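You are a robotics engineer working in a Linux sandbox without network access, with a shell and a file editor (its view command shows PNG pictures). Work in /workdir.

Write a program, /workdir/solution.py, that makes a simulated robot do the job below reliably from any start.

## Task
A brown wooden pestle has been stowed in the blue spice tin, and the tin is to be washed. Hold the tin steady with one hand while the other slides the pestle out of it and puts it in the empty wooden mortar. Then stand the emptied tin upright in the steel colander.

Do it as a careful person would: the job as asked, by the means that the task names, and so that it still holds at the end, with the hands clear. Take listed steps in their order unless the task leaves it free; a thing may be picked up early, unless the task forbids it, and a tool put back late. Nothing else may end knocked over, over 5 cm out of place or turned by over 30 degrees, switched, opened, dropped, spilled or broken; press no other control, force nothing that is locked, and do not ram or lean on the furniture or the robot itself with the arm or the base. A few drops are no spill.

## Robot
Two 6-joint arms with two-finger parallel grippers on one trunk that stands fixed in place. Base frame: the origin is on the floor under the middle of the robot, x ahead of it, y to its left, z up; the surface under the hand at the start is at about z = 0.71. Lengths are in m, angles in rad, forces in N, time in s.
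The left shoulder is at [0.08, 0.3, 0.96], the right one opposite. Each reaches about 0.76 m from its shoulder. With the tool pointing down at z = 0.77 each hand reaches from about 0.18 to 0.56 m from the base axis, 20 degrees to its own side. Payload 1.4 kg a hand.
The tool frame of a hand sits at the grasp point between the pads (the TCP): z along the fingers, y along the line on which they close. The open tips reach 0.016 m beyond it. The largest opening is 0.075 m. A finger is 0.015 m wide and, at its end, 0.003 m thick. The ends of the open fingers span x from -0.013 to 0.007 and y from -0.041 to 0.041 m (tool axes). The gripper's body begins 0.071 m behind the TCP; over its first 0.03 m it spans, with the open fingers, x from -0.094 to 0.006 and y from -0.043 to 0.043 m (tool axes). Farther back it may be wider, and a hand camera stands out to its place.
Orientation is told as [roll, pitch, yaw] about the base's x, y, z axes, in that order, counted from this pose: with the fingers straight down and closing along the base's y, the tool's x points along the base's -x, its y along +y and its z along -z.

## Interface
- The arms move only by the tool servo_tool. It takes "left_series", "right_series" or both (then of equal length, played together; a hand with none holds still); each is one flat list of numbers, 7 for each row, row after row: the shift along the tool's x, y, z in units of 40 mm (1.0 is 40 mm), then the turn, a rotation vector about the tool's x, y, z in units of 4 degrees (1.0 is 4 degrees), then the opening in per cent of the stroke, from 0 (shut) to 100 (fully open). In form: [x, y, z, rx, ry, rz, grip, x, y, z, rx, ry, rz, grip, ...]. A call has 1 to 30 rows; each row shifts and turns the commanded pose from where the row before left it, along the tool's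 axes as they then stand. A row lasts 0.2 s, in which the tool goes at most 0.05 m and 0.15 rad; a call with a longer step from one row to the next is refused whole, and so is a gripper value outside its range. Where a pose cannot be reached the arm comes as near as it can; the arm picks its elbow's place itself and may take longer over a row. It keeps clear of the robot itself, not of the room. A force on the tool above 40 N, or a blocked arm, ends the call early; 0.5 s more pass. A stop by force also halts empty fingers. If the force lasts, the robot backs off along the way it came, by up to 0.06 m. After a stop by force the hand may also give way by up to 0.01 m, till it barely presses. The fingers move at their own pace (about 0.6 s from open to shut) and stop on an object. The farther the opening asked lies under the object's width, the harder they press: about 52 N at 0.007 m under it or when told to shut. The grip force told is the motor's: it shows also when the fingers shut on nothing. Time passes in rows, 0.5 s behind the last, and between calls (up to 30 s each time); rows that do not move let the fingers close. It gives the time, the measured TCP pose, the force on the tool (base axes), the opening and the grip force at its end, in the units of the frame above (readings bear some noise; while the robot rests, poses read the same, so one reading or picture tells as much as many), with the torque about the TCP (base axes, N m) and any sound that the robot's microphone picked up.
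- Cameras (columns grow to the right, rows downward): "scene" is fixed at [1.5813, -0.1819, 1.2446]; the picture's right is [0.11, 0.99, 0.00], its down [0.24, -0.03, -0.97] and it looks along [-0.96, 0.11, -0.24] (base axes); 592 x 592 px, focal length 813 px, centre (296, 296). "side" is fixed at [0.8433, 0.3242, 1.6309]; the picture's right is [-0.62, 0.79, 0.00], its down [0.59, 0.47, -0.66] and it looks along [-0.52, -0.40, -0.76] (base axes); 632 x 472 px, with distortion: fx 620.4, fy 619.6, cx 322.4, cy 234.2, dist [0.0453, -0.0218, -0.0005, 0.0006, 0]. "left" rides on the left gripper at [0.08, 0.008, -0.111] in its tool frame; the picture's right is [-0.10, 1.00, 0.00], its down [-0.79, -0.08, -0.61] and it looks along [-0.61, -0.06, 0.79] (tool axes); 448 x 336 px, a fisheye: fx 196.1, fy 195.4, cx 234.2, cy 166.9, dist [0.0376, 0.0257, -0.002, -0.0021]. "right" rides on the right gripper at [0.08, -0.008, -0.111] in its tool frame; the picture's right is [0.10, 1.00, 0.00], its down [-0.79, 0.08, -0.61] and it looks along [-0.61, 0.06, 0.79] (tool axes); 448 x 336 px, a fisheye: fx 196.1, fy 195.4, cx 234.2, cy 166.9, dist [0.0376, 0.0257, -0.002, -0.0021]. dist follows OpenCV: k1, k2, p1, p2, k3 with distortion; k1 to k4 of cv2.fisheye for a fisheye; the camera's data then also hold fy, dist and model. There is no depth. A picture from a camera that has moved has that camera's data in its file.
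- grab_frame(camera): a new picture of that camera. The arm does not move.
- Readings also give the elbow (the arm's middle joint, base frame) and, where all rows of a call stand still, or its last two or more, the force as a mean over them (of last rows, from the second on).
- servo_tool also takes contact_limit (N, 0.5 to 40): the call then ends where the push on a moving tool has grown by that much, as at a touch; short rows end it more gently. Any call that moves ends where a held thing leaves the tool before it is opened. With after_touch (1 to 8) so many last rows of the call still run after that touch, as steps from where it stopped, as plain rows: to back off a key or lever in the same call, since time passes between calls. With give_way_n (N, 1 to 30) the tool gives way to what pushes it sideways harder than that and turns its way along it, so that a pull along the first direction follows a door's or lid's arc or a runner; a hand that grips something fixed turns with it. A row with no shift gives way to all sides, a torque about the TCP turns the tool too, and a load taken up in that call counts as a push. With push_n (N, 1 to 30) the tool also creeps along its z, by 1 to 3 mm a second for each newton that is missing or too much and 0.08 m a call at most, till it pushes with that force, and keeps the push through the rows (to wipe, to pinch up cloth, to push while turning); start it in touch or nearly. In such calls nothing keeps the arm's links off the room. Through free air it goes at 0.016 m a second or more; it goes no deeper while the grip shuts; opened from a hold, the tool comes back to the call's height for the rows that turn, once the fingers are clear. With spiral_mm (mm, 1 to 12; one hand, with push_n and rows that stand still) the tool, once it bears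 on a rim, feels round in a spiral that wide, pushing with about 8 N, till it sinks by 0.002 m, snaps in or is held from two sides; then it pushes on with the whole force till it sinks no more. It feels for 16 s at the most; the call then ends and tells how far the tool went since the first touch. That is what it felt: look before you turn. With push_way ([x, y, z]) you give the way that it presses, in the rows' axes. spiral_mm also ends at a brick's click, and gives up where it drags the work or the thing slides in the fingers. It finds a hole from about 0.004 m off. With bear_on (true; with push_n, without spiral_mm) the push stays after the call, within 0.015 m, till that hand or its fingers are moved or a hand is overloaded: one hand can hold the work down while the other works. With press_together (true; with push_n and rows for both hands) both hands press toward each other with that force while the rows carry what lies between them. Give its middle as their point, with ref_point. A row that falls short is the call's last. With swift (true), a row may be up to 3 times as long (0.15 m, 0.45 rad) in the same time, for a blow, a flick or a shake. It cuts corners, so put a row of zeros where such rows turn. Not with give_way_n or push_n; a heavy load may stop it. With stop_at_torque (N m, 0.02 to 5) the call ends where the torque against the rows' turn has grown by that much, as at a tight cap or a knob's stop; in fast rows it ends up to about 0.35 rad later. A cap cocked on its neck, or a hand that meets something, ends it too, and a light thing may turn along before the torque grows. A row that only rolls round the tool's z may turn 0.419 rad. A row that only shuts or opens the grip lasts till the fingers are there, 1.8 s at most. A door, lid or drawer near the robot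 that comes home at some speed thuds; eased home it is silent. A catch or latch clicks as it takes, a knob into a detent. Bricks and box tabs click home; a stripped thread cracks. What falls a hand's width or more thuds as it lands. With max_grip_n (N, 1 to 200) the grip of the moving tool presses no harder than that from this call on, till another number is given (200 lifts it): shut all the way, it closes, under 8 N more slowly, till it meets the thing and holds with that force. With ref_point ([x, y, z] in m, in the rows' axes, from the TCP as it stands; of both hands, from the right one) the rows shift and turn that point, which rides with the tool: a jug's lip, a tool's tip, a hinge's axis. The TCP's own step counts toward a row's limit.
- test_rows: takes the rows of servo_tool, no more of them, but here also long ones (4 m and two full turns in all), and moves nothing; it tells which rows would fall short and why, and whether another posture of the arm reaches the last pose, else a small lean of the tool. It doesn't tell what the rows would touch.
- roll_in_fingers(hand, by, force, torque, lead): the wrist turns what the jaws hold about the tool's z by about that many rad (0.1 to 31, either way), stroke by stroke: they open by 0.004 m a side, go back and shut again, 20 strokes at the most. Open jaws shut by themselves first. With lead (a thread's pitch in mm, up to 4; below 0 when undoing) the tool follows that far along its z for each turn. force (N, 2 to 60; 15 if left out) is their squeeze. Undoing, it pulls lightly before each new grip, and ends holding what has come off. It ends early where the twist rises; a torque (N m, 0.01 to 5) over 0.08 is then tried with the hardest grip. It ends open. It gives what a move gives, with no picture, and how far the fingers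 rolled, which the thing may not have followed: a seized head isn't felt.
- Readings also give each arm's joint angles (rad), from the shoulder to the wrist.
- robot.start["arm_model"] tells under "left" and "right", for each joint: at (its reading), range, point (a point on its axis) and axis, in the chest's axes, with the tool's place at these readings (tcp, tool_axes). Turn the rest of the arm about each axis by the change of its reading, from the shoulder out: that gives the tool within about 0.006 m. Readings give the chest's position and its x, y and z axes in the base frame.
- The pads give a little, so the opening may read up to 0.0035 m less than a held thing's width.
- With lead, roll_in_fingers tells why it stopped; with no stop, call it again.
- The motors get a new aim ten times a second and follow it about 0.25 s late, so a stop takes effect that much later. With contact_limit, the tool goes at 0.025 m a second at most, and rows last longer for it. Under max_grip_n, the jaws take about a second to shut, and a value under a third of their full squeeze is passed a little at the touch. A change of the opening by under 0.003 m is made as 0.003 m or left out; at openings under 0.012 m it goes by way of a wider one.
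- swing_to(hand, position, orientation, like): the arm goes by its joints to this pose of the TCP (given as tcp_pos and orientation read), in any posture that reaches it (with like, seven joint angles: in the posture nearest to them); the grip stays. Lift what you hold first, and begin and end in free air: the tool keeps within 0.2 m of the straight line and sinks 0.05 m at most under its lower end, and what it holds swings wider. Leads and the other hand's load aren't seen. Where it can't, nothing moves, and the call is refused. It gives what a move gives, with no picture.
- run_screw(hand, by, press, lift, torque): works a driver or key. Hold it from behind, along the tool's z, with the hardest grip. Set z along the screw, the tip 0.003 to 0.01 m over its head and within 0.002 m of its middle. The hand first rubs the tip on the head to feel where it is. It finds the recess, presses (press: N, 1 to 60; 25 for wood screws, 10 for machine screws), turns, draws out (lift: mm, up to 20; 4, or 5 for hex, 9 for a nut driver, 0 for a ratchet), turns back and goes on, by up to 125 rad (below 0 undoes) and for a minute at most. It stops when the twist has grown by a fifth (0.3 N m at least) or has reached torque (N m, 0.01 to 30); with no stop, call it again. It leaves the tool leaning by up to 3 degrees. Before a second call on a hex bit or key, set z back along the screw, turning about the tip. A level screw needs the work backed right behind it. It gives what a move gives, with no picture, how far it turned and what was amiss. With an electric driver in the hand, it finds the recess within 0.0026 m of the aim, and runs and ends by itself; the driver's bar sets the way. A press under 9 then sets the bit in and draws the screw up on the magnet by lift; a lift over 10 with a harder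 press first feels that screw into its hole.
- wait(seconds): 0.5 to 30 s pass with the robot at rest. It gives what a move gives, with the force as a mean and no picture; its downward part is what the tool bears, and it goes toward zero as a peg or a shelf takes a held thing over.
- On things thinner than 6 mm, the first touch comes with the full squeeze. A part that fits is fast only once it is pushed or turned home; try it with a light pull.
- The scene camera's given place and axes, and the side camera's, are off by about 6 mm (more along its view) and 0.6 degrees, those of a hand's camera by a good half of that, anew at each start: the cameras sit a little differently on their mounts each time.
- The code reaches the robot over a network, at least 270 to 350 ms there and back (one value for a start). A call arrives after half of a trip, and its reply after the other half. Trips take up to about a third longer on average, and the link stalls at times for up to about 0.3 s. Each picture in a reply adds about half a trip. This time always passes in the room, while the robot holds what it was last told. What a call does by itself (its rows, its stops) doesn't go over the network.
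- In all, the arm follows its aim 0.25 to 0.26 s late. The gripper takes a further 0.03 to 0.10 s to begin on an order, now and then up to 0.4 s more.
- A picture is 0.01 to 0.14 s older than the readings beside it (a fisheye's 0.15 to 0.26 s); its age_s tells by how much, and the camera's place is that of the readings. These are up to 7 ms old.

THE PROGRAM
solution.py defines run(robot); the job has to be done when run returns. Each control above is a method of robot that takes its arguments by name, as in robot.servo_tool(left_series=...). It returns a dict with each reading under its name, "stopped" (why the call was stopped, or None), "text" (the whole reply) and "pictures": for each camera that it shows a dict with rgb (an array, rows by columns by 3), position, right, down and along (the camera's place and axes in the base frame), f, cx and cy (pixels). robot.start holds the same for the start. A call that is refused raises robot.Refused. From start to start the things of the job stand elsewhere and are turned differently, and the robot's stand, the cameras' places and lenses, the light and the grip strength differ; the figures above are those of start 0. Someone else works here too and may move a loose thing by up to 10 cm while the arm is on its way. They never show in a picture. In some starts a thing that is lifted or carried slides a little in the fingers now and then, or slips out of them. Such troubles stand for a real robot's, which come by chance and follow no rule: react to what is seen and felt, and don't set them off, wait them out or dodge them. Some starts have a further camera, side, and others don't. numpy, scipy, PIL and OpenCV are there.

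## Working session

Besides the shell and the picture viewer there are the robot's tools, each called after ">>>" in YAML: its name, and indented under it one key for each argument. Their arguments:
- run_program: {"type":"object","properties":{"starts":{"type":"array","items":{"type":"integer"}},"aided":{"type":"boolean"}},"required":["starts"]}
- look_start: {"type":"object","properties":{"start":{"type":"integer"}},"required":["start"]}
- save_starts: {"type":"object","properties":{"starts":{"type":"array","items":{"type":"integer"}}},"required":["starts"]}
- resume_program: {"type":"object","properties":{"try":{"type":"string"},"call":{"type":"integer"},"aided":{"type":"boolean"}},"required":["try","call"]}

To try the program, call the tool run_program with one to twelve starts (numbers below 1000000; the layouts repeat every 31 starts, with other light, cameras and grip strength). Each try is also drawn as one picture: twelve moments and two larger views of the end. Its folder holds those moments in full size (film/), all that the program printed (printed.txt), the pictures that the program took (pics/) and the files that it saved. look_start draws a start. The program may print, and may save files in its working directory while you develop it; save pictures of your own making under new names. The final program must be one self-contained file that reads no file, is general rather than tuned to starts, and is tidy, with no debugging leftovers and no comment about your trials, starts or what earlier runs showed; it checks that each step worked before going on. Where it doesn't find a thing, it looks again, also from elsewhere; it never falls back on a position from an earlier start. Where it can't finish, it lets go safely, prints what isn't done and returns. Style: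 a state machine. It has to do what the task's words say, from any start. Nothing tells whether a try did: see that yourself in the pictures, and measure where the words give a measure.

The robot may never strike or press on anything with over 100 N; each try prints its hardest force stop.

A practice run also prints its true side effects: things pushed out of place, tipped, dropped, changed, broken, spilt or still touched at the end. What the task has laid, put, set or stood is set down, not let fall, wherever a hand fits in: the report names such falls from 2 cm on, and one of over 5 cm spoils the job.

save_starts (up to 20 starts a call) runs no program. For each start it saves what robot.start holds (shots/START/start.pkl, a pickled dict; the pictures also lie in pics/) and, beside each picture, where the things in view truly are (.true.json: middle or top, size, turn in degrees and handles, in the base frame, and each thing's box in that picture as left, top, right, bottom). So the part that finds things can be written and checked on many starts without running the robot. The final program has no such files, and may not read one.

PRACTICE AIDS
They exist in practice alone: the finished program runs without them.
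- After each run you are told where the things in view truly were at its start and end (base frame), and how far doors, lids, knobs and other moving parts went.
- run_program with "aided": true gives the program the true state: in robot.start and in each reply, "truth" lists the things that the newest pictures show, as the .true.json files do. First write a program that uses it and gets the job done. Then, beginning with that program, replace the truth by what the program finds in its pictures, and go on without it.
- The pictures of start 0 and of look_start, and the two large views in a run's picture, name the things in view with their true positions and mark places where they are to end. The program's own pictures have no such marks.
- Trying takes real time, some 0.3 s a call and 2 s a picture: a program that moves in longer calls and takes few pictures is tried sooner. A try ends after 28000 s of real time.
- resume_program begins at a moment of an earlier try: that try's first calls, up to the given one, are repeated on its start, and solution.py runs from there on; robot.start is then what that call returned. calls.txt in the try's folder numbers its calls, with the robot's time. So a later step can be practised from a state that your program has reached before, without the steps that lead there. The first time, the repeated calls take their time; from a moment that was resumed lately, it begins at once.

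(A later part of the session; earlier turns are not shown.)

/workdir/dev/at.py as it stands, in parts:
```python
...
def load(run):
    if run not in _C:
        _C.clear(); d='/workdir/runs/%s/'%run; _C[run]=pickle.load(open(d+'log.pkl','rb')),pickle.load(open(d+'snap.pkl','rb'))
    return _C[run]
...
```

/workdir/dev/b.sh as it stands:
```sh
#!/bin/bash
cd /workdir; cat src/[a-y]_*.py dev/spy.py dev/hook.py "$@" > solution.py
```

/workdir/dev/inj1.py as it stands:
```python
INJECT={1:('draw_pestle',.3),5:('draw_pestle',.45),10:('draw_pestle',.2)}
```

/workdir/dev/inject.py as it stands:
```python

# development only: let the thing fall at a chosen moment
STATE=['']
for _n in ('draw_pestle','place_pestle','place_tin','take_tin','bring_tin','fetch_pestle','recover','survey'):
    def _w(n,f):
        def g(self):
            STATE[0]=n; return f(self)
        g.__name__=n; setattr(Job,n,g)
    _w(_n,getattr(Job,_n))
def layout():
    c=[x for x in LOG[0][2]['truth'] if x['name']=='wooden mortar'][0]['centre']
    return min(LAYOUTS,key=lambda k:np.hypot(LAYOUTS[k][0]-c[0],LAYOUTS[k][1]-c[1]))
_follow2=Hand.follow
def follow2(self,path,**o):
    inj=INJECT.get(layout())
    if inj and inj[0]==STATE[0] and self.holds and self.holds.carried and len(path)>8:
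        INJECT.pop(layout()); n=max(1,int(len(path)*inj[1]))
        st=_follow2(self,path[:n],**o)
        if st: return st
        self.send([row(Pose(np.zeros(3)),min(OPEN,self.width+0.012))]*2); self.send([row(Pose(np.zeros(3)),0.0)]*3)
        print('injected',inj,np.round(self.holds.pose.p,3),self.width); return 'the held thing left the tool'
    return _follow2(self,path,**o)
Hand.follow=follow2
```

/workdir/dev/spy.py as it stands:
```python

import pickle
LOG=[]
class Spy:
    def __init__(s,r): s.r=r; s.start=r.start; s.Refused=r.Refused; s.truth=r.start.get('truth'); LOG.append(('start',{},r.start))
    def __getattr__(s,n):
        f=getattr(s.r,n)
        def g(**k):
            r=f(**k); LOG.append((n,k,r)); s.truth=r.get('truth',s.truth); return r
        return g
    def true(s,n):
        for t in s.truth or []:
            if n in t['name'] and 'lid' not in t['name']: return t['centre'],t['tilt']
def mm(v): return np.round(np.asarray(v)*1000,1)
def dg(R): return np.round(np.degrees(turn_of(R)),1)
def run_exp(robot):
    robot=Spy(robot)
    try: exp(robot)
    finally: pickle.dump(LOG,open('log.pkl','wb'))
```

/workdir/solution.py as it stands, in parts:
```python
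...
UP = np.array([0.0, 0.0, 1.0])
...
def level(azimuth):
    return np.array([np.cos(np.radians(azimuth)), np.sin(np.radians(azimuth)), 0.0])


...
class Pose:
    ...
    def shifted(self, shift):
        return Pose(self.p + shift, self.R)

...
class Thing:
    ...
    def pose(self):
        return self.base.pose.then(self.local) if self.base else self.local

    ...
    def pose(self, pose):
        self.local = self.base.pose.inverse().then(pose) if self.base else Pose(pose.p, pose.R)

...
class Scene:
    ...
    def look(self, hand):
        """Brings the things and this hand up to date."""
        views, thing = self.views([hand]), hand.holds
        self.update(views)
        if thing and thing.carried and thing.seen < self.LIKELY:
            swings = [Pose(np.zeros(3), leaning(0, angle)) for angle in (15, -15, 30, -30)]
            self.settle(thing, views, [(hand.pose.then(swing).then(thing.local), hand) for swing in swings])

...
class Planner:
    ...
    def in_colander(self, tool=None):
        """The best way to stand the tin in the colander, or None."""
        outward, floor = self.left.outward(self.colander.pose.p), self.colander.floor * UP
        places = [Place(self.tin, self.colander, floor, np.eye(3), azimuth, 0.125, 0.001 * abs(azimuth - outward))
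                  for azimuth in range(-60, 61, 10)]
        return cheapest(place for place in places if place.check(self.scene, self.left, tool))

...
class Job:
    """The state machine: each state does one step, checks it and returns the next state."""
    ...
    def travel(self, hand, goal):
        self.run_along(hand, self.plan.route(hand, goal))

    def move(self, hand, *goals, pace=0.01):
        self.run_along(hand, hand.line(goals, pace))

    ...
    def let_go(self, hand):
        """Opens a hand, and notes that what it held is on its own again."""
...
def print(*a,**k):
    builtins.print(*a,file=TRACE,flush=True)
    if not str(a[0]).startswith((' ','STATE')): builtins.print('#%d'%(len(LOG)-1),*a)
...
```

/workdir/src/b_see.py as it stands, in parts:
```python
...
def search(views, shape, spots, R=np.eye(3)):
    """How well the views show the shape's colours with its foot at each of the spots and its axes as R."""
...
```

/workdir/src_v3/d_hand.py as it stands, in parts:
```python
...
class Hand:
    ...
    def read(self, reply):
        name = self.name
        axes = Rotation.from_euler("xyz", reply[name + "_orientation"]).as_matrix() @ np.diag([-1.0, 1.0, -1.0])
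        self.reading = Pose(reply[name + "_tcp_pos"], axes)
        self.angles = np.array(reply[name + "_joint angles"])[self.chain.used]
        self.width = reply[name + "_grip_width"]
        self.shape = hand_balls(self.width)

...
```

```bash
cd /workdir; sed -n '/STATE place_pestle/,/STATE take_tin/p' runs/016_start103/trace.txt | cut -c1-200 | tail -14; cat > dev/inj2.py <<'EOF'

# development only: the first time, set the tin down leaning in the colander
LEAN={3:(150,35),6:(60,40),11:(-90,45),13:(0,40),14:(200,50),19:(-30,35),24:(100,55),27:(240,35)}
_pt=Job.place_tin
def pt(self):
    lean=LEAN.pop(layout(),None)
    if not lean: return _pt(self)
    place=self.plan.in_colander(); h=self.left
    self.travel(h,place.pose(place.rise)); self.scene.look(h)
    P=place.pose(0.03); d=level(lean[0])
    self.move(h,P.shifted(-0.075*d+0.035*UP)); self.move(h,P.shifted(-0.06*d+0.012*UP)); self.let_go(h); print('injected lean',lean)
    self.move(h,h.pose.shifted(0.06*(UP-h.pose.axis)))
    return self.recover
pt.__name__='place_tin'; Job.place_tin=pt
EOF
echo "INJECT={}" > dev/inj1.py; bash dev/b.sh dev/layouts.txt dev/inject.py dev/inj1.py dev/inj2.py; python -m py_compile solution.py && echo ok
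```

```text
  #83 look mor 0.60 e[4, 4, 0] | col 0.47 e[0, -2, -2] | tin 0.49 e[2, 0, 0] t0/0 | pes 0.57 e[0, 3, -2] t37/37 ih[-3, -3, 209] r[-2, 0, -10][-0.5, -4.0, 0.7]
  #84 r n2 at [ 0.499 -0.249  1.019] miss [-0.2  0.2  0.1] [-0.2  0.4  0.2] F [-1.3, -0.7, -1.3] w 0.0405 
  #87 look mor 0.57 e[4, 4, 0] | col 0.47 e[0, -2, -2] | tin 0.49 e[2, 0, 0] t0/0 | pes 0.54 e[0, 2, -1] t38/38 ih[-3, -3, 209] r[-3, 0, -11][-0.6, -4.1, 0.6]
  #88 r n6 at [ 0.503 -0.25   0.965] miss [-2.8 -0.6  3.2] [ 0.4 -0.1 -0.4] F [-0.6, -1.0, 1.4] w 0.0405 
  #91 look mor 0.53 e[4, 4, 0] | col 0.47 e[0, -2, -2] | tin 0.50 e[2, 0, 0] t0/0 | pes 0.47 e[1, 5, -5] t37/38 ih[-5, -5, 209] r[-3, 3, -15][-1.1, -4.4, 0.3]
  #92 r n5 at [ 0.498 -0.251  0.921] miss [-0.6 -0.5  0.9] [-0.3 -0.1  0.1] F [0.0, -0.2, 2.8] w 0.0405 
  #95 look mor 0.49 e[4, 3, 0] | col 0.47 e[0, -2, -2] | tin 0.51 e[2, -1, 0] t0/0 | pes 0.48 e[2, 6, -7] t39/39 ih[-5, -5, 209] r[-3, 7, -16][-0.3, -4.3, -0.3]
  #96 r n8 at [ 0.498 -0.248  0.895] miss [-2.9  3.4  2. ] [-0.5 -0.3 -0.1] F [-0.1, 0.4, 0.7] w 0.0405 
  #98 r n5 at [ 0.478 -0.263  0.945] miss [-12.8   6.3   2.1] [-0.9 -1.7 -1.5] F [4.0, -0.1, -2.1] w 0.0745 
  #99 r n16 at [ 0.298 -0.32   1.048] miss [2.5 0.3 0.8] [-0.2  0.  -0.3] F [0.3, -1.5, -2.0] w 0.0745 
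STATE survey #99 cpu 26
  #103 look mor 0.59 e[4, 3, 0] | col 0.42 e[0, -2, -2] | tin 0.57 e[2, 0, 0] t0/0 | pes 0.46 e[7, 2, -6] t46/49 l[8, 3, -12][1.5, 2.0, 1.5] r[16, 6, -8][-0.5, 2.1, 3.3]
  #103 look mor 0.58 e[3, 3, 0] | col 0.42 e[0, -2, -2] | tin 0.57 e[2, 0, 0] t0/0 | pes 0.46 e[7, 2, -6] t46/49 l[8, 3, -12][1.5, 2.0, 1.5] r[16, 6, -9][-0.5, 2.1, 3.3]
STATE take_tin #103 cpu 27
ok
```

>>> run_program:
  starts: [3,6,11,13,14,19,24,27]
  aided: true

```text
start 3: the program ran to its end; ended at 179 s after 126 calls; force stops 0; side effects: none; picture: runs/020_start3/film.png
truly, at the start (base frame, m): anise tin middle [0.662, -0.05, 0.79], turned -90.0 degrees; wooden pestle middle [0.662, -0.05, 0.826], turned -90.0 degrees; wooden mortar middle [0.591, -0.285, 0.761], turned 0.0 degrees; colander middle [0.622, 0.18, 0.772], turned -90.0 degrees; tin lid middle [0.542, -0.45, 0.72], turned -90.0 degrees
truly, at the end (base frame, m): anise tin middle [0.644, 0.17, 0.812], turned -73.0 degrees; wooden pestle middle [0.573, -0.315, 0.818], turned -76.0 degrees; wooden mortar middle [0.591, -0.285, 0.761], turned 0.0 degrees; colander middle [0.627, 0.177, 0.772], turned -88.0 degrees; tin lid middle [0.542, -0.45, 0.72], turned -90.0 degrees
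truly, parts that move: cartridge cover turns from 0 (shut) to 100 (open) degrees: -0 at the start, -0 to -0 on the way, -0 at the end
#120 injected lean (150, 35)
#126 Done: the pestle is in the mortar and the tin stands in the colander.

start 6: the program ran to its end; ended at 177 s after 125 calls; force stops 0; side effects: none; picture: runs/020_start6/film.png
truly, at the start (base frame, m): anise tin middle [0.54, -0.093, 0.79], turned -90.0 degrees; wooden pestle middle [0.54, -0.093, 0.826], turned -90.0 degrees; wooden mortar middle [0.506, -0.252, 0.761], turned 2.0 degrees; colander middle [0.452, 0.215, 0.772], turned -68.0 degrees
truly, at the end (base frame, m): anise tin middle [0.446, 0.193, 0.812], turned -66.0 degrees; wooden pestle middle [0.483, -0.278, 0.818], turned -88.0 degrees; wooden mortar middle [0.506, -0.252, 0.761], turned 2.0 degrees; colander middle [0.452, 0.215, 0.772], turned -68.0 degrees; tin lid middle [0.42, -0.493, 0.72], turned -90.0 degrees
#119 injected lean (60, 40)
#125 Done: the pestle is in the mortar and the tin stands in the colander.

start 11: the program ran to its end; ended at 181 s after 130 calls; force stops 0; side effects: none; picture: runs/020_start11/film.png
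truly, at the start (base frame, m): anise tin middle [0.54, -0.024, 0.79], turned -90.0 degrees; wooden pestle middle [0.54, -0.024, 0.826], turned -90.0 degrees; wooden mortar middle [0.586, -0.261, 0.761], turned 71.0 degrees; colander middle [0.45, 0.175, 0.772], turned -5.0 degrees
truly, at the end (base frame, m): anise tin middle [0.441, 0.197, 0.812], turned -58.0 degrees; wooden pestle middle [0.564, -0.288, 0.817], turned -140.0 degrees; wooden mortar middle [0.586, -0.261, 0.761], turned 71.0 degrees; colander middle [0.45, 0.175, 0.772], turned -5.0 degrees; tin lid middle [0.42, -0.424, 0.72], turned -90.0 degrees; clay pot middle [0.445, -0.685, 0.844], turned -115.0 degrees; wind guard middle [0.45, -0.665, 0.809], turned -90.0 degrees
truly, parts that move: cartridge lock slides from 0 (shut) to 42 (open) mm: -0 at the start, -0 to -0 on the way, -0 at the end
#124 injected lean (-90, 45)
#130 Done: the pestle is in the mortar and the tin stands in the colander.

start 13: the program ran to its end; ended at 258 s after 191 calls; force stops 0; side effects: none; picture: runs/020_start13/film.png
truly, at the start (base frame, m): anise tin middle [0.591, 0.0, 0.79], turned -90.0 degrees; wooden pestle middle [0.591, 0.0, 0.826], turned -90.0 degrees; wooden mortar middle [0.561, -0.197, 0.761], turned 0.0 degrees; colander middle [0.472, 0.251, 0.772], turned -170.0 degrees; tin lid middle [0.471, -0.4, 0.72], turned -90.0 degrees; wind guard middle [0.45, -0.715, 0.809], turned -90.0 degrees; bottle cap middle [0.825, -0.342, 0.902], turned -90.0 degrees; jar lid middle [0.816, -0.242, 0.785], turned -20.0 degrees; clay pot middle [0.445, -0.735, 0.844], turned -115.0 degrees; fish sauce bottle middle [0.825, -0.342, 0.81], turned -90.0 degrees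; sugar jar middle [0.815, -0.242, 0.746], turned -20.0 degrees
truly, at the end (base frame, m): anise tin middle [0.45, 0.25, 0.812], turned -81.0 degrees; wooden pestle middle [0.55, -0.23, 0.818], turned -132.0 degrees; wooden mortar middle [0.561, -0.197, 0.761], turned 0.0 degrees; colander middle [0.472, 0.251, 0.772], turned -170.0 degrees; tin lid middle [0.471, -0.4, 0.72], turned -90.0 degrees
#113 take_tin: the tin slid in the fingers
#146 take_tin: the tin slid in the fingers
#185 injected lean (0, 40)
#191 Done: the pestle is in the mortar and the tin stands in the colander.

start 14: the program ran to its end; ended at 255 s after 174 calls; force stops 0; side effects: none; picture: runs/020_start14/film.png
truly, at the start (base frame, m): anise tin middle [0.507, 0.0, 0.79], turned -90.0 degrees; wooden pestle middle [0.507, 0.0, 0.826], turned -90.0 degrees; wooden mortar middle [0.479, -0.184, 0.761], turned 140.0 degrees; colander middle [0.467, 0.23, 0.772], turned -90.0 degrees; tin lid middle [0.387, -0.4, 0.72], turned -90.0 degrees; bottle cap middle [0.741, -0.342, 0.902], turned -90.0 degrees; jar lid middle [0.732, -0.242, 0.785], turned -20.0 degrees; fish sauce bottle middle [0.741, -0.342, 0.81], turned -90.0 degrees; sugar jar middle [0.731, -0.242, 0.746], turned -20.0 degrees; jar lid middle [0.736, -0.153, 0.785], turned -80.0 degrees; salt jar middle [0.736, -0.152, 0.746], turned -80.0 degrees; wind guard middle [0.5, -0.715, 0.809], turned -90.0 degrees; clay pot middle [0.495, -0.735, 0.844], turned -115.0 degrees
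truly, at the end (base frame, m): anise tin middle [0.47, 0.229, 0.812], turned -137.0 degrees; wooden pestle middle [0.476, -0.219, 0.818], turned -138.0 degrees; wooden mortar middle [0.479, -0.184, 0.761], turned 140.0 degrees; colander middle [0.468, 0.23, 0.772], turned -90.0 degrees; tin lid middle [0.387, -0.4, 0.72], turned -90.0 degrees
#119 injected lean (200, 50)
#174 Done: the pestle is in the mortar and the tin stands in the colander.

start 19: the program ran to its end; ended at 177 s after 124 calls; force stops 0; side effects: none; picture: runs/020_start19/film.png
truly, at the start (base frame, m): anise tin middle [0.476, 0.0, 0.79], turned -90.0 degrees; wooden pestle middle [0.476, 0.0, 0.826], turned -90.0 degrees; wooden mortar middle [0.508, -0.176, 0.761], turned 17.0 degrees; colander middle [0.436, 0.23, 0.772], turned -90.0 degrees; tin lid middle [0.356, -0.4, 0.72], turned -90.0 degrees; bottle cap middle [0.71, -0.342, 0.902], turned -90.0 degrees; jar lid middle [0.701, -0.242, 0.785], turned -20.0 degrees; fish sauce bottle middle [0.71, -0.342, 0.81], turned -90.0 degrees; sugar jar middle [0.7, -0.242, 0.746], turned -20.0 degrees; jar lid middle [0.705, -0.153, 0.785], turned -80.0 degrees; salt jar middle [0.705, -0.152, 0.746], turned -80.0 degrees; wind guard middle [0.45, -0.715, 0.809], turned -90.0 degrees; clay pot middle [0.445, -0.735, 0.844], turned -115.0 degrees
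truly, at the end (base frame, m): anise tin middle [0.413, 0.236, 0.812], turned -66.0 degrees; wooden pestle middle [0.496, -0.21, 0.818], turned -105.0 degrees; wooden mortar middle [0.508, -0.176, 0.761], turned 17.0 degrees; colander middle [0.436, 0.23, 0.772], turned -90.0 degrees; tin lid middle [0.356, -0.4, 0.72], turned -90.0 degrees
#118 injected lean (-30, 35)
#124 Done: the pestle is in the mortar and the tin stands in the colander.

start 24: the program ran to its end; ended at 174 s after 125 calls; force stops 0; side effects: none; picture: runs/020_start24/film.png
truly, at the start (base frame, m): anise tin middle [0.596, 0.0, 0.79], turned -90.0 degrees; wooden pestle middle [0.596, 0.0, 0.826], turned -90.0 degrees; wooden mortar middle [0.567, -0.228, 0.761], turned 123.0 degrees; colander middle [0.437, 0.302, 0.772], turned -126.0 degrees; tin lid middle [0.476, -0.4, 0.72], turned -90.0 degrees; wind guard middle [0.45, -0.715, 0.809], turned -90.0 degrees; bottle cap middle [0.83, -0.342, 0.902], turned -90.0 degrees; jar lid middle [0.821, -0.242, 0.785], turned -20.0 degrees; clay pot middle [0.445, -0.735, 0.844], turned -115.0 degrees; fish sauce bottle middle [0.83, -0.342, 0.81], turned -90.0 degrees; sugar jar middle [0.82, -0.242, 0.746], turned -20.0 degrees
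truly, at the end (base frame, m): anise tin middle [0.452, 0.281, 0.812], turned -81.0 degrees; wooden pestle middle [0.554, -0.261, 0.818], turned -102.0 degrees; wooden mortar middle [0.567, -0.228, 0.761], turned 123.0 degrees; colander middle [0.437, 0.3, 0.772], turned -126.0 degrees; tin lid middle [0.476, -0.4, 0.72], turned -90.0 degrees
#119 injected lean (100, 55)
#125 Done: the pestle is in the mortar and the tin stands in the colander.

start 27: the program ran to its end; ended at 177 s after 125 calls; force stops 0; side effects: none; picture: runs/020_start27/film.png
truly, at the start (base frame, m): anise tin middle [0.574, -0.05, 0.79], turned -90.0 degrees; wooden pestle middle [0.574, -0.05, 0.826], turned -90.0 degrees; wooden mortar middle [0.556, -0.252, 0.761], turned -151.0 degrees; colander middle [0.456, 0.266, 0.772], turned 140.0 degrees; tin lid middle [0.454, -0.45, 0.72], turned -90.0 degrees; jar lid middle [0.799, -0.292, 0.785], turned -20.0 degrees; bottle cap middle [0.808, -0.392, 0.902], turned -90.0 degrees; sugar jar middle [0.798, -0.292, 0.746], turned -20.0 degrees; jar lid middle [0.803, -0.203, 0.785], turned -80.0 degrees; fish sauce bottle middle [0.808, -0.392, 0.81], turned -90.0 degrees; salt jar middle [0.803, -0.202, 0.746], turned -80.0 degrees
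truly, at the end (base frame, m): anise tin middle [0.477, 0.279, 0.812], turned -48.0 degrees; wooden pestle middle [0.535, -0.281, 0.818], turned -120.0 degrees; wooden mortar middle [0.556, -0.252, 0.761], turned -152.0 degrees; colander middle [0.456, 0.266, 0.772], turned 140.0 degrees; tin lid middle [0.454, -0.45, 0.72], turned -90.0 degrees
#119 injected lean (240, 35)
#125 Done: the pestle is in the mortar and the tin stands in the colander.
```

```bash
cd /workdir; for r in 020_start13 019_start21; do echo == $r; sed -n '/STATE take_tin/,$p' runs/$r/trace.txt | grep -B3 -A3 "took" | grep -v "^--" | sed -E 's/mor [^|]*\| col [^|]*\|//; s/\| pes [^l]*//' | cut -c1-170 | grep -v "^  #[0-9]* l n[0-9] at.*w 0.07[45]"; done; sed -n '/injected/,$p' runs/020_start14/trace.txt | grep -v look | cut -c1-170
```

```text
== 020_start13
  #103 look  tin 0.58 e[-1, -1, 0] t0/0 l[-1, 3, -6][2.4, 3.7, 1.7]
  #107 look  tin 0.55 e[-1, -1, 0] t0/0 l[-1, 3, -5][2.3, 3.8, 1.7]
 took 0.0667 56.0
  #108 l n4 at [0.586 0.002 0.848] miss [8.3 1.8 4.8] [-0.2  1.7 -0. ] F [11.9, -8.7, -1.0] w 0.0659 
  #111 look  tin 0.59 e[2, -2, 2] t2/0 ih[-4, 2, 128] l[0, 2, -11][1.4, 2.4, 1.4]
  #111 look  tin 0.51 e[-2, -2, -12] t3/0 ih[5, -1, 147] l[-1, 1, -6][2.5, 2.3, 1.6]
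  #136 look  tin 0.52 e[-1, -1, 0] t0/0 l[-1, 3, -9][1.1, 1.6, 1.6]
  #140 look  tin 0.54 e[0, -1, 0] t0/0 l[-2, 4, -9][1.1, 1.6, 1.6]
 took 0.0663 57.0
  #141 l n4 at [0.583 0.003 0.851] miss [ 3.6 -0.3  2.9] [0.1 0.9 0.1] F [2.7, -1.1, -1.8] w 0.0659 
  #144 look  tin 0.57 e[1, -1, 1] t0/1 ih[-3, 1, 138] l[0, 5, -11][1.1, 1.9, 1.3]
  #144 look  tin 0.54 e[-1, -1, -13] t6/1 ih[5, 0, 154] l[-1, 5, -10][1.3, 2.0, 1.6]
  #169 look  tin 0.52 e[0, -1, 0] t0/0 l[0, 3, -8][1.3, 1.5, 1.9]
  #173 look  tin 0.53 e[0, 0, 0] t0/0 l[-1, 3, -9][1.2, 1.6, 1.7]
 took 0.0659 56.9
  #174 l n4 at [0.58  0.006 0.846] miss [8.9 2.1 6.8] [-0.2  1.5  0.2] F [-11.0, 6.7, -3.6] w 0.0659 
  #177 look  tin 0.58 e[2, -1, 0] t4/1 ih[-8, 2, 110] l[0, 3, -7][0.7, 1.5, 1.5]
  #177 look  tin 0.59 e[1, -1, -1] t4/1 ih[-8, 2, 110] l[-1, 3, -8][0.5, 1.7, 1.6]
== 019_start21
  #131 look  tin 0.59 e[-7, 1, 0] t0/0 l[-3, 8, -7][5.9, 1.9, 0.2]
  #135 look  tin 0.62 e[-7, 2, 0] t0/0 l[-3, 8, -8][6.0, 2.1, 0.1]
 took 0.0671 55.9
  #136 l n4 at [ 0.462 -0.114  0.851] miss [4.8 0.5 4.4] [ 0.1  0.9 -0. ] F [0.3, -0.4, -2.5] w 0.0677 
  #139 look  tin 0.55 e[-7, 2, 5] t1/0 ih[0, 0, 135] l[-2, 8, -8][5.9, 1.6, -0.2]
  #140 l n5 at [ 0.461 -0.114  0.85 ] miss [ -9.4  -0.8 -14.8] [-0.   0.1 -0. ] F [3.0, -1.2, -0.6] w 0.0661 stopped in row 1 (left hand): the force on the tool changed b
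  #164 look  tin 0.60 e[-8, 1, 0] t0/0 l[-3, 8, -8][5.9, 1.9, -0.2]
  #168 look  tin 0.55 e[-7, 1, 0] t0/0 l[-2, 8, -8][6.0, 2.0, 0.1]
 took 0.0661 56.2
  #169 l n4 at [ 0.461 -0.11   0.846] miss [11.1 -0.5  5.4] [ 0.   1.9 -0.2] F [-0.7, 0.5, -2.8] w 0.0671 
  #172 look  tin 0.54 e[-7, 2, 8] t1/0 ih[-1, 2, 128] l[-2, 8, -7][5.9, 1.4, 0.0]
  #173 l n5 at [ 0.462 -0.11   0.846] miss [-10.9   0.8 -15.9] [-0.1 -0.1 -0.2] F [2.6, -3.0, 0.8] w 0.0659 stopped in row 1 (left hand): the force on the tool changed by
  #197 look  tin 0.56 e[-8, 1, 0] t0/0 l[-4, 8, -7][5.8, 1.9, -0.0]
  #201 look  tin 0.54 e[-8, 1, 0] t0/0 l[-3, 8, -8][5.7, 1.9, -0.0]
 took 0.0661 55.7
  #202 l n4 at [ 0.46  -0.107  0.848] miss [ 9.3 -0.2  3.9] [-0.   1.5 -0.3] F [-4.0, 2.6, -3.4] w 0.0661 
  #205 look  tin 0.64 e[-7, 2, -2] t1/2 ih[0, 1, 111] l[-3, 8, -11][5.1, 2.3, -0.3]
STATE place_tin #205 cpu 45
injected lean (200, 50)
  #120 l n12 at [0.496 0.258 0.995] miss [-2.   3.6 -1.8] [-0.5 -0.8 -0.3] F [-2.8, 0.7, -4.9] w 0.075 
STATE recover #120 cpu 33
  #121 l n9 at [0.3   0.317 1.053] miss [-2.3 -2.6 -2. ] [-0.1 -0.4  0.3] F [0.6, -0.9, 2.7] w 0.075 
STATE survey #121 cpu 33
STATE take_tin #125 cpu 47
 take tin left h 0.11 az 51.489433675262205 pitch 45 cost 0.23
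  #127 l n19 at [0.417 0.148 0.908] miss [-0.5  3.2  3.7] [-0.3  0.4 -0.2] F [2.0, -3.2, 0.9] w 0.075 
  #131 l n5 at [0.417 0.143 0.868] miss [1.5 0.2 1.4] [-0.5 -0.2  0.5] F [1.3, -0.2, 2.1] w 0.075 
  #135 l n3 at [0.427 0.157 0.853] miss [ 0.5  0.2 -0.6] [ 0.  -0.1  0.3] F [-0.9, -1.1, 2.3] w 0.075 
  #139 l n3 at [0.441 0.171 0.835] miss [-1.5 -2.4  0.3] [ 0.   0.1 -0.4] F [-1.1, -1.2, 2.4] w 0.075 
 took 0.0703 53.9
  #147 l n4 at [0.434 0.172 0.865] miss [3.6 3.7 2.4] [-0.5  0.6  0.6] F [-0.9, -0.4, -5.6] w 0.0703 
STATE place_tin #150 cpu 52
 place tin [0.    0.    0.022] az -10 lean 0 cost 0.01
  #151 l n29 at [0.466 0.231 0.966] miss [-0.3 -1.3 -0.1] [ 0.1 -0.2  0. ] F [0.6, -0.2, -1.8] w 0.0703 
  #155 l n2 at [0.459 0.236 0.963] miss [ 0.7 -0.6 -1.9] [-0.1 -0.3  0. ] F [7.0, 0.4, 1.5] w 0.0703 
  #159 l n7 at [0.462 0.236 0.897] miss [-1.2  0.1 -0.4] [-0.1 -0.   0.1] F [1.4, -0.2, 1.1] w 0.0703 
  #163 l n5 at [0.463 0.236 0.855] miss [-2.  -0.3  0.4] [ 0.1 -0.2  0.1] F [-1.3, -0.1, 1.2] w 0.0703 
  #167 l n8 at [0.46  0.238 0.842] miss [ -2.7  -0.8 -18. ] [-0.2  0.2  0.1] F [-0.4, 0.5, 0.3] w 0.0703 stopped in row 5 (left hand): the force on the tool changed by as
  #169 l n6 at [0.45  0.244 0.895] miss [2.2 0.4 1.3] [-0.   0.5 -0.2] F [-1.3, -0.7, -2.6] w 0.075 
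  #170 l n14 at [0.298 0.317 1.052] miss [-0.1 -3.1 -1.7] [-0.3 -0.7 -0.2] F [4.4, -1.6, 4.2] w 0.075 
STATE survey #170 cpu 57
STATE finish #174 cpu 58
Done: the pestle is in the mortar and the tin stands in the colander.
```

```bash
cd /workdir; grep -l straighten runs/019*/trace.txt; bash dev/b.sh; python -m py_compile solution.py && echo ok
```

```text
ok
```

>>> run_program:
  starts: [310,311,312,313,314,315,316,317,318,319,320,321]
  aided: true

```text
start 310: the program ran to its end; ended at 179 s after 136 calls; force stops 0; side effects: none; picture: runs/021_start310/film.png
truly, at the start (base frame, m): anise tin middle [0.54, -0.045, 0.79], turned -90.0 degrees; wooden pestle middle [0.54, -0.045, 0.826], turned -90.0 degrees; wooden mortar middle [0.514, -0.242, 0.761], turned 46.0 degrees; colander middle [0.443, 0.179, 0.772], turned -178.0 degrees
truly, at the end (base frame, m): anise tin middle [0.445, 0.179, 0.812], turned -99.0 degrees; wooden pestle middle [0.498, -0.273, 0.818], turned -101.0 degrees; wooden mortar middle [0.514, -0.242, 0.761], turned 46.0 degrees; colander middle [0.443, 0.179, 0.772], turned -178.0 degrees; tin lid middle [0.42, -0.445, 0.72], turned -90.0 degrees
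#136 Done: the pestle is in the mortar and the tin stands in the colander.

start 311: the program ran to its end; ended at 171 s after 136 calls; force stops 0; side effects: none; picture: runs/021_start311/film.png
truly, at the start (base frame, m): anise tin middle [0.674, 0.0, 0.79], turned -90.0 degrees; wooden pestle middle [0.674, 0.0, 0.826], turned -90.0 degrees; wooden mortar middle [0.611, -0.189, 0.761], turned 62.0 degrees; colander middle [0.511, 0.244, 0.772], turned -99.0 degrees; tin lid middle [0.554, -0.4, 0.72], turned -90.0 degrees; wind guard middle [0.5, -0.715, 0.809], turned -90.0 degrees; clay pot middle [0.495, -0.735, 0.844], turned -115.0 degrees
truly, at the end (base frame, m): anise tin middle [0.513, 0.244, 0.812], turned -77.0 degrees; wooden pestle middle [0.607, -0.223, 0.817], turned -81.0 degrees; wooden mortar middle [0.611, -0.189, 0.761], turned 62.0 degrees; colander middle [0.511, 0.244, 0.772], turned -99.0 degrees; tin lid middle [0.554, -0.4, 0.72], turned -90.0 degrees
truly, parts that move: cartridge cover turns from 0 (shut) to 100 (open) degrees: -0 at the start, -0 to -0 on the way, -0 at the end
#136 Done: the pestle is in the mortar and the tin stands in the colander.

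start 312: the program ran to its end; ended at 184 s after 136 calls; force stops 0; side effects: none; picture: runs/021_start312/film.png
truly, at the start (base frame, m): anise tin middle [0.59, -0.062, 0.79], turned -90.0 degrees; wooden pestle middle [0.59, -0.062, 0.826], turned -90.0 degrees; wooden mortar middle [0.63, -0.314, 0.761], turned -4.0 degrees; colander middle [0.486, 0.251, 0.772], turned -161.0 degrees
truly, at the end (base frame, m): anise tin middle [0.486, 0.251, 0.812], turned -60.0 degrees; wooden pestle middle [0.601, -0.333, 0.818], turned -97.0 degrees; wooden mortar middle [0.63, -0.314, 0.761], turned -4.0 degrees; colander middle [0.486, 0.251, 0.772], turned -161.0 degrees; tin lid middle [0.47, -0.462, 0.72], turned -90.0 degrees
#136 Done: the pestle is in the mortar and the tin stands in the colander.

start 313: the program ran to its end; ended at 173 s after 141 calls; force stops 0; side effects: none; picture: runs/021_start313/film.png
truly, at the start (base frame, m): anise tin middle [0.662, -0.05, 0.79], turned -90.0 degrees; wooden pestle middle [0.662, -0.05, 0.826], turned -90.0 degrees; wooden mortar middle [0.591, -0.285, 0.761], turned 0.0 degrees; colander middle [0.622, 0.18, 0.772], turned -90.0 degrees
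truly, at the end (base frame, m): anise tin middle [0.628, 0.182, 0.812], turned -78.0 degrees; wooden pestle middle [0.579, -0.318, 0.818], turned -164.0 degrees; wooden mortar middle [0.591, -0.285, 0.761], turned 0.0 degrees; colander middle [0.622, 0.18, 0.772], turned -90.0 degrees; tin lid middle [0.542, -0.45, 0.72], turned -90.0 degrees
truly, parts that move: cartridge cover turns from 0 (shut) to 100 (open) degrees: -0 at the start, -0 to -0 on the way, -0 at the end
#141 Done: the pestle is in the mortar and the tin stands in the colander.

start 314: the program ran to its end; ended at 181 s after 135 calls; force stops 0; side effects: none; picture: runs/021_start314/film.png
truly, at the start (base frame, m): anise tin middle [0.56, 0.0, 0.79], turned -90.0 degrees; wooden pestle middle [0.56, 0.0, 0.826], turned -90.0 degrees; wooden mortar middle [0.601, -0.299, 0.761], turned -128.0 degrees; colander middle [0.477, 0.236, 0.772], turned 104.0 degrees; tin lid middle [0.44, -0.4, 0.72], turned -90.0 degrees; bottle cap middle [0.793, -0.342, 0.902], turned -90.0 degrees; jar lid middle [0.784, -0.242, 0.785], turned -20.0 degrees; fish sauce bottle middle [0.793, -0.342, 0.81], turned -90.0 degrees; sugar jar middle [0.783, -0.242, 0.746], turned -20.0 degrees; jar lid middle [0.788, -0.153, 0.785], turned -80.0 degrees; wind guard middle [0.5, -0.715, 0.809], turned -90.0 degrees; salt jar middle [0.788, -0.152, 0.746], turned -80.0 degrees; clay pot middle [0.495, -0.735, 0.844], turned -115.0 degrees
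truly, at the end (base frame, m): anise tin middle [0.48, 0.235, 0.812], turned -89.0 degrees; wooden pestle middle [0.578, -0.325, 0.817], turned -86.0 degrees; wooden mortar middle [0.601, -0.299, 0.761], turned -128.0 degrees; colander middle [0.477, 0.236, 0.772], turned 104.0 degrees; tin lid middle [0.44, -0.4, 0.72], turned -90.0 degrees
#135 Done: the pestle is in the mortar and the tin stands in the colander.

start 315: the program ran to its end; ended at 182 s after 136 calls; force stops 0; side effects: none; picture: runs/021_start315/film.png
truly, at the start (base frame, m): anise tin middle [0.63, 0.0, 0.79], turned -90.0 degrees; wooden pestle middle [0.63, 0.0, 0.826], turned -90.0 degrees; wooden mortar middle [0.613, -0.217, 0.761], turned 99.0 degrees; colander middle [0.488, 0.232, 0.772], turned 2.0 degrees; tin lid middle [0.51, -0.4, 0.72], turned -90.0 degrees; wind guard middle [0.5, -0.715, 0.809], turned -90.0 degrees; clay pot middle [0.495, -0.735, 0.844], turned -115.0 degrees
truly, at the end (base frame, m): anise tin middle [0.49, 0.231, 0.812], turned -94.0 degrees; wooden pestle middle [0.607, -0.252, 0.818], turned -145.0 degrees; wooden mortar middle [0.613, -0.217, 0.761], turned 99.0 degrees; colander middle [0.488, 0.232, 0.772], turned 2.0 degrees; tin lid middle [0.51, -0.4, 0.72], turned -90.0 degrees
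#136 Done: the pestle is in the mortar and the tin stands in the colander.

start 316: the program ran to its end; ended at 180 s after 136 calls; force stops 0; side effects: none; picture: runs/021_start316/film.png
truly, at the start (base frame, m): anise tin middle [0.54, -0.093, 0.79], turned -90.0 degrees; wooden pestle middle [0.54, -0.093, 0.826], turned -90.0 degrees; wooden mortar middle [0.506, -0.252, 0.761], turned 2.0 degrees; colander middle [0.452, 0.215, 0.772], turned -68.0 degrees; tin lid middle [0.42, -0.493, 0.72], turned -90.0 degrees; jar lid middle [0.765, -0.335, 0.785], turned -20.0 degrees; jar lid middle [0.769, -0.246, 0.785], turned -80.0 degrees; sugar jar middle [0.764, -0.335, 0.746], turned -20.0 degrees; bottle cap middle [0.774, -0.435, 0.902], turned -90.0 degrees; salt jar middle [0.769, -0.245, 0.746], turned -80.0 degrees; fish sauce bottle middle [0.774, -0.435, 0.81], turned -90.0 degrees
truly, at the end (base frame, m): anise tin middle [0.453, 0.215, 0.812], turned -62.0 degrees; wooden pestle middle [0.48, -0.275, 0.818], turned -89.0 degrees; wooden mortar middle [0.506, -0.252, 0.761], turned 2.0 degrees; colander middle [0.452, 0.215, 0.772], turned -68.0 degrees; tin lid middle [0.42, -0.493, 0.72], turned -90.0 degrees
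#136 Done: the pestle is in the mortar and the tin stands in the colander.

start 317: the program ran to its end; ended at 191 s after 137 calls; force stops 0; side effects: none; picture: runs/021_start317/film.png
truly, at the start (base frame, m): anise tin middle [0.636, 0.0, 0.79], turned -90.0 degrees; wooden pestle middle [0.636, 0.0, 0.826], turned -90.0 degrees; wooden mortar middle [0.492, -0.195, 0.761], turned 126.0 degrees; colander middle [0.499, 0.331, 0.772], turned 136.0 degrees; tin lid middle [0.516, -0.4, 0.72], turned -90.0 degrees; wind guard middle [0.5, -0.715, 0.809], turned -90.0 degrees; clay pot middle [0.495, -0.735, 0.844], turned -115.0 degrees
truly, at the end (base frame, m): anise tin middle [0.5, 0.329, 0.812], turned -62.0 degrees; wooden pestle middle [0.471, -0.166, 0.818], turned -135.0 degrees; wooden mortar middle [0.492, -0.195, 0.761], turned 125.0 degrees; colander middle [0.499, 0.331, 0.772], turned 136.0 degrees; tin lid middle [0.516, -0.4, 0.72], turned -90.0 degrees
#137 Done: the pestle is in the mortar and the tin stands in the colander.

start 318: the program ran to its end; ended at 218 s after 166 calls; force stops 0; side effects: none; picture: runs/021_start318/film.png
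truly, at the start (base frame, m): anise tin middle [0.64, -0.108, 0.79], turned -90.0 degrees; wooden pestle middle [0.64, -0.108, 0.826], turned -90.0 degrees; wooden mortar middle [0.511, -0.277, 0.761], turned 58.0 degrees; colander middle [0.575, 0.113, 0.772], turned 96.0 degrees
truly, at the end (base frame, m): anise tin middle [0.571, 0.116, 0.812], turned -62.0 degrees; wooden pestle middle [0.506, -0.312, 0.818], turned -131.0 degrees; wooden mortar middle [0.511, -0.277, 0.761], turned 58.0 degrees; colander middle [0.575, 0.113, 0.772], turned 96.0 degrees; tin lid middle [0.52, -0.508, 0.72], turned -90.0 degrees
#166 Done: the pestle is in the mortar and the tin stands in the colander.

start 319: the program ran to its end; ended at 162 s after 137 calls; force stops 0; side effects: none; picture: runs/021_start319/film.png
truly, at the start (base frame, m): anise tin middle [0.676, 0.0, 0.79], turned -90.0 degrees; wooden pestle middle [0.676, 0.0, 0.826], turned -90.0 degrees; wooden mortar middle [0.723, -0.307, 0.761], turned 179.0 degrees; colander middle [0.594, 0.256, 0.772], turned -81.0 degrees; tin lid middle [0.556, -0.4, 0.72], turned -90.0 degrees; wind guard middle [0.5, -0.715, 0.809], turned -90.0 degrees; clay pot middle [0.495, -0.735, 0.844], turned -115.0 degrees
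truly, at the end (base frame, m): anise tin middle [0.602, 0.257, 0.812], turned -79.0 degrees; wooden pestle middle [0.707, -0.339, 0.819], turned -108.0 degrees; wooden mortar middle [0.723, -0.307, 0.761], turned 179.0 degrees; colander middle [0.594, 0.256, 0.772], turned -81.0 degrees; tin lid middle [0.556, -0.4, 0.72], turned -90.0 degrees
truly, parts that move: cartridge cover turns from 0 (shut) to 100 (open) degrees: -0 at the start, -0 to -0 on the way, -0 at the end
#137 Done: the pestle is in the mortar and the tin stands in the colander.

start 320: the program ran to its end; ended at 225 s after 169 calls; force stops 0; side effects: none; picture: runs/021_start320/film.png
truly, at the start (base frame, m): anise tin middle [0.554, 0.0, 0.79], turned -90.0 degrees; wooden pestle middle [0.554, 0.0, 0.826], turned -90.0 degrees; wooden mortar middle [0.517, -0.148, 0.761], turned 11.0 degrees; colander middle [0.514, 0.23, 0.772], turned -90.0 degrees; tin lid middle [0.434, -0.4, 0.72], turned -90.0 degrees; bottle cap middle [0.788, -0.342, 0.902], turned -90.0 degrees; jar lid middle [0.779, -0.242, 0.785], turned -20.0 degrees; fish sauce bottle middle [0.788, -0.342, 0.81], turned -90.0 degrees; sugar jar middle [0.778, -0.242, 0.746], turned -20.0 degrees; jar lid middle [0.783, -0.153, 0.785], turned -80.0 degrees; wind guard middle [0.5, -0.715, 0.809], turned -90.0 degrees; salt jar middle [0.783, -0.152, 0.746], turned -80.0 degrees; clay pot middle [0.495, -0.735, 0.844], turned -115.0 degrees
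truly, at the end (base frame, m): anise tin middle [0.509, 0.233, 0.812], turned -78.0 degrees; wooden pestle middle [0.509, -0.182, 0.818], turned -85.0 degrees; wooden mortar middle [0.517, -0.148, 0.761], turned 11.0 degrees; colander middle [0.514, 0.23, 0.772], turned -90.0 degrees; tin lid middle [0.434, -0.4, 0.72], turned -90.0 degrees
#113 take_tin: the tin slid in the fingers
#169 Done: the pestle is in the mortar and the tin stands in the colander.

start 321: the program ran to its end; ended at 177 s after 136 calls; force stops 0; side effects: none; picture: runs/021_start321/film.png
truly, at the start (base frame, m): anise tin middle [0.54, -0.024, 0.79], turned -90.0 degrees; wooden pestle middle [0.54, -0.024, 0.826], turned -90.0 degrees; wooden mortar middle [0.586, -0.261, 0.761], turned 71.0 degrees; colander middle [0.45, 0.175, 0.772], turned -5.0 degrees
truly, at the end (base frame, m): anise tin middle [0.453, 0.175, 0.812], turned -45.0 degrees; wooden pestle middle [0.557, -0.28, 0.818], turned -130.0 degrees; wooden mortar middle [0.586, -0.261, 0.761], turned 71.0 degrees; colander middle [0.45, 0.175, 0.772], turned -5.0 degrees; tin lid middle [0.42, -0.424, 0.72], turned -90.0 degrees; clay pot middle [0.445, -0.685, 0.844], turned -115.0 degrees; wind guard middle [0.45, -0.665, 0.809], turned -90.0 degrees
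#136 Done: the pestle is in the mortar and the tin stands in the colander.
```

```bash
cd /workdir; grep -l "not where it was" runs/0[12]*/printed.txt | tr '\n' ' '; echo; sed -n '/STATE place_pestle/,/STATE take_tin/p' runs/021_start317/trace.txt | grep -v look | cut -c1-150; cat > dev/qa.py <<'EOF'
# quality summary of dev-build runs
import sys,glob,re,pickle,numpy as np
for d in sorted(glob.glob('/workdir/runs/%s*/'%sys.argv[1])):
    T=open(d+'trace.txt').read(); L=pickle.load(open(d+'log.pkl','rb'))
    st=[s for s in re.findall(r'STATE (\w+)',T) if s!='survey']
    nominal=['hold_tin','grip_pestle','draw_pestle','place_pestle','take_tin','place_tin','finish']
    C={}; holding=None
    for k,a,r in L:
        for x in r.get('truth') or []: C.setdefault(x['name'],[]).append(x['centre'])
    mv={n[-6:]:round(1000*np.abs(np.array(C[n])-C[n][0]).max()) for n in('wooden mortar','colander')}
    m=re.search(r'STATE place_pestle #(\d+)',T); n=int(m[1]) if m else len(L)
    tin=np.array([x['centre']+[x['tilt']] for k,a,r in L[:n] for x in r.get('truth') or [] if x['name']=='anise tin'])
    F=max(np.linalg.norm(r[h+'_wrist_force']) for k,a,r in L for h in('left','right') if h+'_wrist_force' in r)
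    print(d.split('/')[-2][4:],mv,'tin moved',np.round(1000*np.abs(tin-tin[0]).max(0)[:3]),'tilt',tin[:,3].max(),'F%.0f'%F,'widths',re.findall(r'took ([\d.]+)',T),'' if st==nominal else ' '.join(s for s in st))
EOF
python dev/qa.py 021
```

```text
runs/015_start18/printed.txt runs/015_start25/printed.txt 
STATE place_pestle #59 cpu 18
 place pestle [ 0.015 -0.018  0.031] az 10 lean 130 cost 0.08
  #60 r n29 at [ 0.438 -0.111  1.015] miss [-3.3  3.4  6.2] [ 0.3 -2.4  0.2] F [-0.3, 1.1, 0.0] w 0.0406 
  #64 r n2 at [ 0.434 -0.115  1.017] miss [-2.  -2.   1.2] [ 0.3 -0.3  0.5] F [3.0, 2.1, 0.5] w 0.0406 
  #68 r n6 at [ 0.434 -0.113  0.956] miss [2.5 2.5 2.7] [-0.4  0.3  0. ] F [0.1, 0.7, -5.8] w 0.0406 
  #72 r n4 at [ 0.435 -0.115  0.92 ] miss [-1.  -2.5  0.6] [ 0.1 -0.  -0.4] F [-0.5, -2.6, -0.5] w 0.0406 
  #76 r n9 at [ 0.434 -0.112  0.893] miss [-5.3 -1.6  2.4] [ 0.5 -0.7  0.4] F [-0.4, -2.2, 1.7] w 0.0406 
  #78 r n5 at [ 0.407 -0.108  0.939] miss [-8.9 -4.   0.9] [ 0.3 -1.3  1.8] F [3.0, 1.7, -2.4] w 0.0746 
  #79 r n5 at [ 0.354 -0.105  0.944] miss [2.3 0.8 1.7] [-0.1  0.3 -0.3] F [1.4, 2.6, 0.0] w 0.0746 
  #80 r n18 at [ 0.3   -0.321  1.046] miss [ 2.  -1.   2.9] [-0.   0.8 -0.2] F [-0.1, -0.1, -3.0] w 0.0746 
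STATE survey #80 cpu 23
STATE take_tin #84 cpu 23
start310 {'mortar': 0, 'lander': 0} tin moved [1. 2. 0.] tilt 0.0 F17 widths ['0.0712', '0.0411', '0.0695'] 
start311 {'mortar': 0, 'lander': 0} tin moved [1. 5. 0.] tilt 1.0 F18 widths ['0.0679', '0.0409', '0.066'] 
start312 {'mortar': 0, 'lander': 0} tin moved [1. 2. 0.] tilt 0.0 F16 widths ['0.0695', '0.041', '0.0707'] 
start313 {'mortar': 0, 'lander': 0} tin moved [1. 0. 0.] tilt 0.0 F17 widths ['0.0712', '0.0405', '0.0667'] 
start314 {'mortar': 0, 'lander': 0} tin moved [1. 1. 0.] tilt 0.0 F9 widths ['0.07', '0.041', '0.0698'] 
start315 {'mortar': 0, 'lander': 0} tin moved [2. 1. 0.] tilt 0.0 F13 widths ['0.0713', '0.041', '0.0709'] 
start316 {'mortar': 1, 'lander': 0} tin moved [1. 1. 0.] tilt 0.0 F12 widths ['0.071', '0.0411', '0.071'] 
start317 {'mortar': 0, 'lander': 0} tin moved [1. 3. 0.] tilt 0.0 F13 widths ['0.0662', '0.0406', '0.0676'] 
start318 {'mortar': 0, 'lander': 0} tin moved [1. 3. 0.] tilt 0.0 F14 widths ['0.0709', '0.0404', '0.0709'] hold_tin grip_pestle draw_pestle place_pestle take_tin bring_tin take_tin place_tin finish
start319 {'mortar': 0, 'lander': 0} tin moved [1. 3. 0.] tilt 0.0 F13 widths ['0.0678', '0.0412', '0.0659'] 
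start320 {'mortar': 0, 'lander': 0} tin moved [2. 0. 0.] tilt 0.0 F12 widths ['0.0712', '0.0408', '0.0662', '0.066'] hold_tin grip_pestle draw_pestle place_pestle take_tin recover take_tin place_tin finish
start321 {'mortar': 0, 'lander': 0} tin moved [1. 0. 0.] tilt 0.0 F14 widths ['0.066', '0.0408', '0.0668'] 
```

```bash
cd /workdir; cat > dev/jumps.py <<'EOF'
import sys,glob,re,pickle,numpy as np
for d in sorted(glob.glob('/workdir/runs/%s*/'%sys.argv[1])):
    try: L=pickle.load(open(d+'log.pkl','rb'))
    except Exception: continue
    last={}; 
    for i,(k,a,r) in enumerate(L):
        for x in r.get('truth') or []:
            n=x['name']
            if n not in('anise tin','wooden mortar','colander','tin lid'): continue
            c=np.array(x['centre'])
            if n in last and np.linalg.norm(c-last[n][0])>0.015 and abs(c[2]-last[n][0][2])<0.002 and x.get('tilt',0)<3:
                tcp=[np.linalg.norm(np.array(r[h+'_tcp_pos'])-c) for h in('left','right') if h+'_tcp_pos' in r]
                if c[2]<0.8: print(d.split('/')[-2],last[n][1],'->',i,k,n,np.round(1000*(c-last[n][0])),np.round(tcp,2),r.get('clock'))
            last[n]=(c,i)
EOF
python dev/jumps.py 0 | head -40
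```

```text
Traceback (most recent call last):
  File "/workdir/dev/jumps.py", line 6, in <module>
    for i,(k,a,r) in enumerate(L):
          ^^^^^^^
ValueError: not enough values to unpack (expected 3, got 2)
```

```bash
cd /workdir; python dev/jumps.py 01 | head -40;  python dev/jumps.py 02 | head; grep -h "side effects" -r runs/*/*.txt | head -3
```

```text
012_start16 49 -> 50 servo_tool colander [-40.  37.   0.] [0.43 0.32] 88.1
019_start5 161 -> 162 servo_tool colander [ -34. -250.   -1.] [0.14 0.45] 235.0
019_start5 167 -> 168 servo_tool colander [ -42. -189.    0.] [0.18 0.33] 249.8
```

```bash
cd /workdir; cat runs/015_start18/printed.txt | head -5; head -16 runs/015_start18/trace.txt | cut -c1-200; sed -n '/#4[5-9]/,/#5[3-6]/p' runs/012_start16/trace.txt | cut -c1-190 | head
```

```text
#14 hold_tin: the tin is not where it was
#106 injected ('place_tin', 0.4) [0.591 0.083 0.91 ] 0.0
#106 place_tin: the tin slipped out of the left hand
#112 bring_tin: no hand can get at the tin
#115 bring_tin: no hand can get at the tin
STATE survey #0 cpu 1
  #3 look mor 0.60 e[0, -6, 0] | col 0.54 e[1, -4, -2] | tin 0.49 e[-1, -6, 0] t0/0 | pes 0.70 e[-1, -11, -1] t4/0 l[1, -5, 0][0.3, -2.6, 3.5] r[-3, -5, 1][-1.3, 0.8, 0.4]
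STATE hold_tin #3 cpu 2
  #4 r n8 at [ 0.3   -0.32   1.051] miss [-0.4 -0.4 -0.7] [ 0.1 -0.1 -0.1] F [2.6, 0.2, 1.7] w 0.075 
 take tin left h 0.09 az -70 pitch 14 cost 0.76
  #6 l n25 at [ 0.57  -0.003  0.942] miss [ 0.9 -1.5  0.7] [ 0.1 -0.  -0.2] F [1.7, -0.6, 1.9] w 0.075 
  #8 look mor 0.37 e[1, -7, 0] | col 0.36 e[2, -5, -2] | tin 0.50 e[-1, -3, 0] t0/0 | pes 0.42 e[-1, -11, 0] t4/0 l[-9, -8, 9][-0.3, 0.9, 2.3]
  #9 l n8 at [ 0.571 -0.     0.876] miss [-2.8 -0.1  0.8] [0.3 0.  0.1] F [-1.2, -0.8, 2.4] w 0.075 
  #11 look mor 0.37 e[1, -7, 0] | col 0.35 e[2, -5, -2] | tin 0.46 e[-1, -6, 0] t0/0 | pes 0.30 e[-1, -10, 0] t4/0 l[-12, -9, 12][-1.1, 1.1, 1.9]
  #12 l n7 at [ 0.569 -0.002  0.809] miss [ 3.7 -1.7  0.7] [ 0.5 -0.  -0.2] F [-4.6, 0.5, 3.0] w 0.075 
  #14 look mor 0.39 e[1, -6, 0] | col 0.36 e[2, -5, -2] | tin 0.34 e[-1, -50, 0] t0/0 | pes 0.22 e[-2, -36, -2] t10/0 l[-13, -9, 13][-1.2, 0.7, 0.9]
hold_tin: the tin is not where it was
STATE recover #14 cpu 13
  #15 l n29 at [0.299 0.319 1.054] miss [-1.2 -1.1 -3.2] [-0.6 -1.5 -0.2] F [4.0, -0.6, 2.6] w 0.075 
STATE survey #15 cpu 15
  #18 look mor 0.72 e[0, -8, 0] | col 0.57 e[2, -9, -2] | tin 0.18 e[-2, -48, 0] t0/0 | pes 0.36 e[-2, -34, -2] t10/0 l[-2, -11, 11][-1.0, -1.4, 3.8] r[8, -11, -7][-0.4, 2.3, 0.8]
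  #47 look mor 0.71 e[-4, -4, 1] | col 0.48 e[-1, -7, -2] | tin 0.58 e[-1, -4, 1] t1/2 ih[-2, -1, 130] | pes 0.39 e[-8, -4, -7] t2/6 ih[12, -3, 4] r[1, -1, 7][-6.2, -4.0, -0.2]
  #48 r n9 at [ 0.536 -0.142  0.848] miss [-18.2   3.3  -8.4] [0.4 2.  2.2] F [0.6, -1.3, -2.2] w 0.0707 stopped in row 2 (right hand): the force on the tool changed by as much as was asked;
  #50 r n6 at [ 0.517 -0.186  0.876] miss [-7.9 -4.3  0.4] [ 0.1 -1.1 -2. ] F [3.1, 1.1, -2.5] w 0.0749 
  #51 r n20 at [ 0.299 -0.32   1.051] miss [ 0.9 -0.1 -1.5] [-0.3  0.  -0.2] F [1.8, 0.7, -0.7] w 0.0749 
STATE survey #51 cpu 37
  #55 look mor 0.76 e[-4, -4, 0] | col 0.78 e[-1, -7, -2] | tin 0.67 e[-2, -5, 0] t0/0 | pes 0.23 e[-10, -7, -7] t2/0 l[1, -6, -6][-0.0, -1.2, 0.5] r[4, -2, 1][-2.1, -2.1, 5.0]
```

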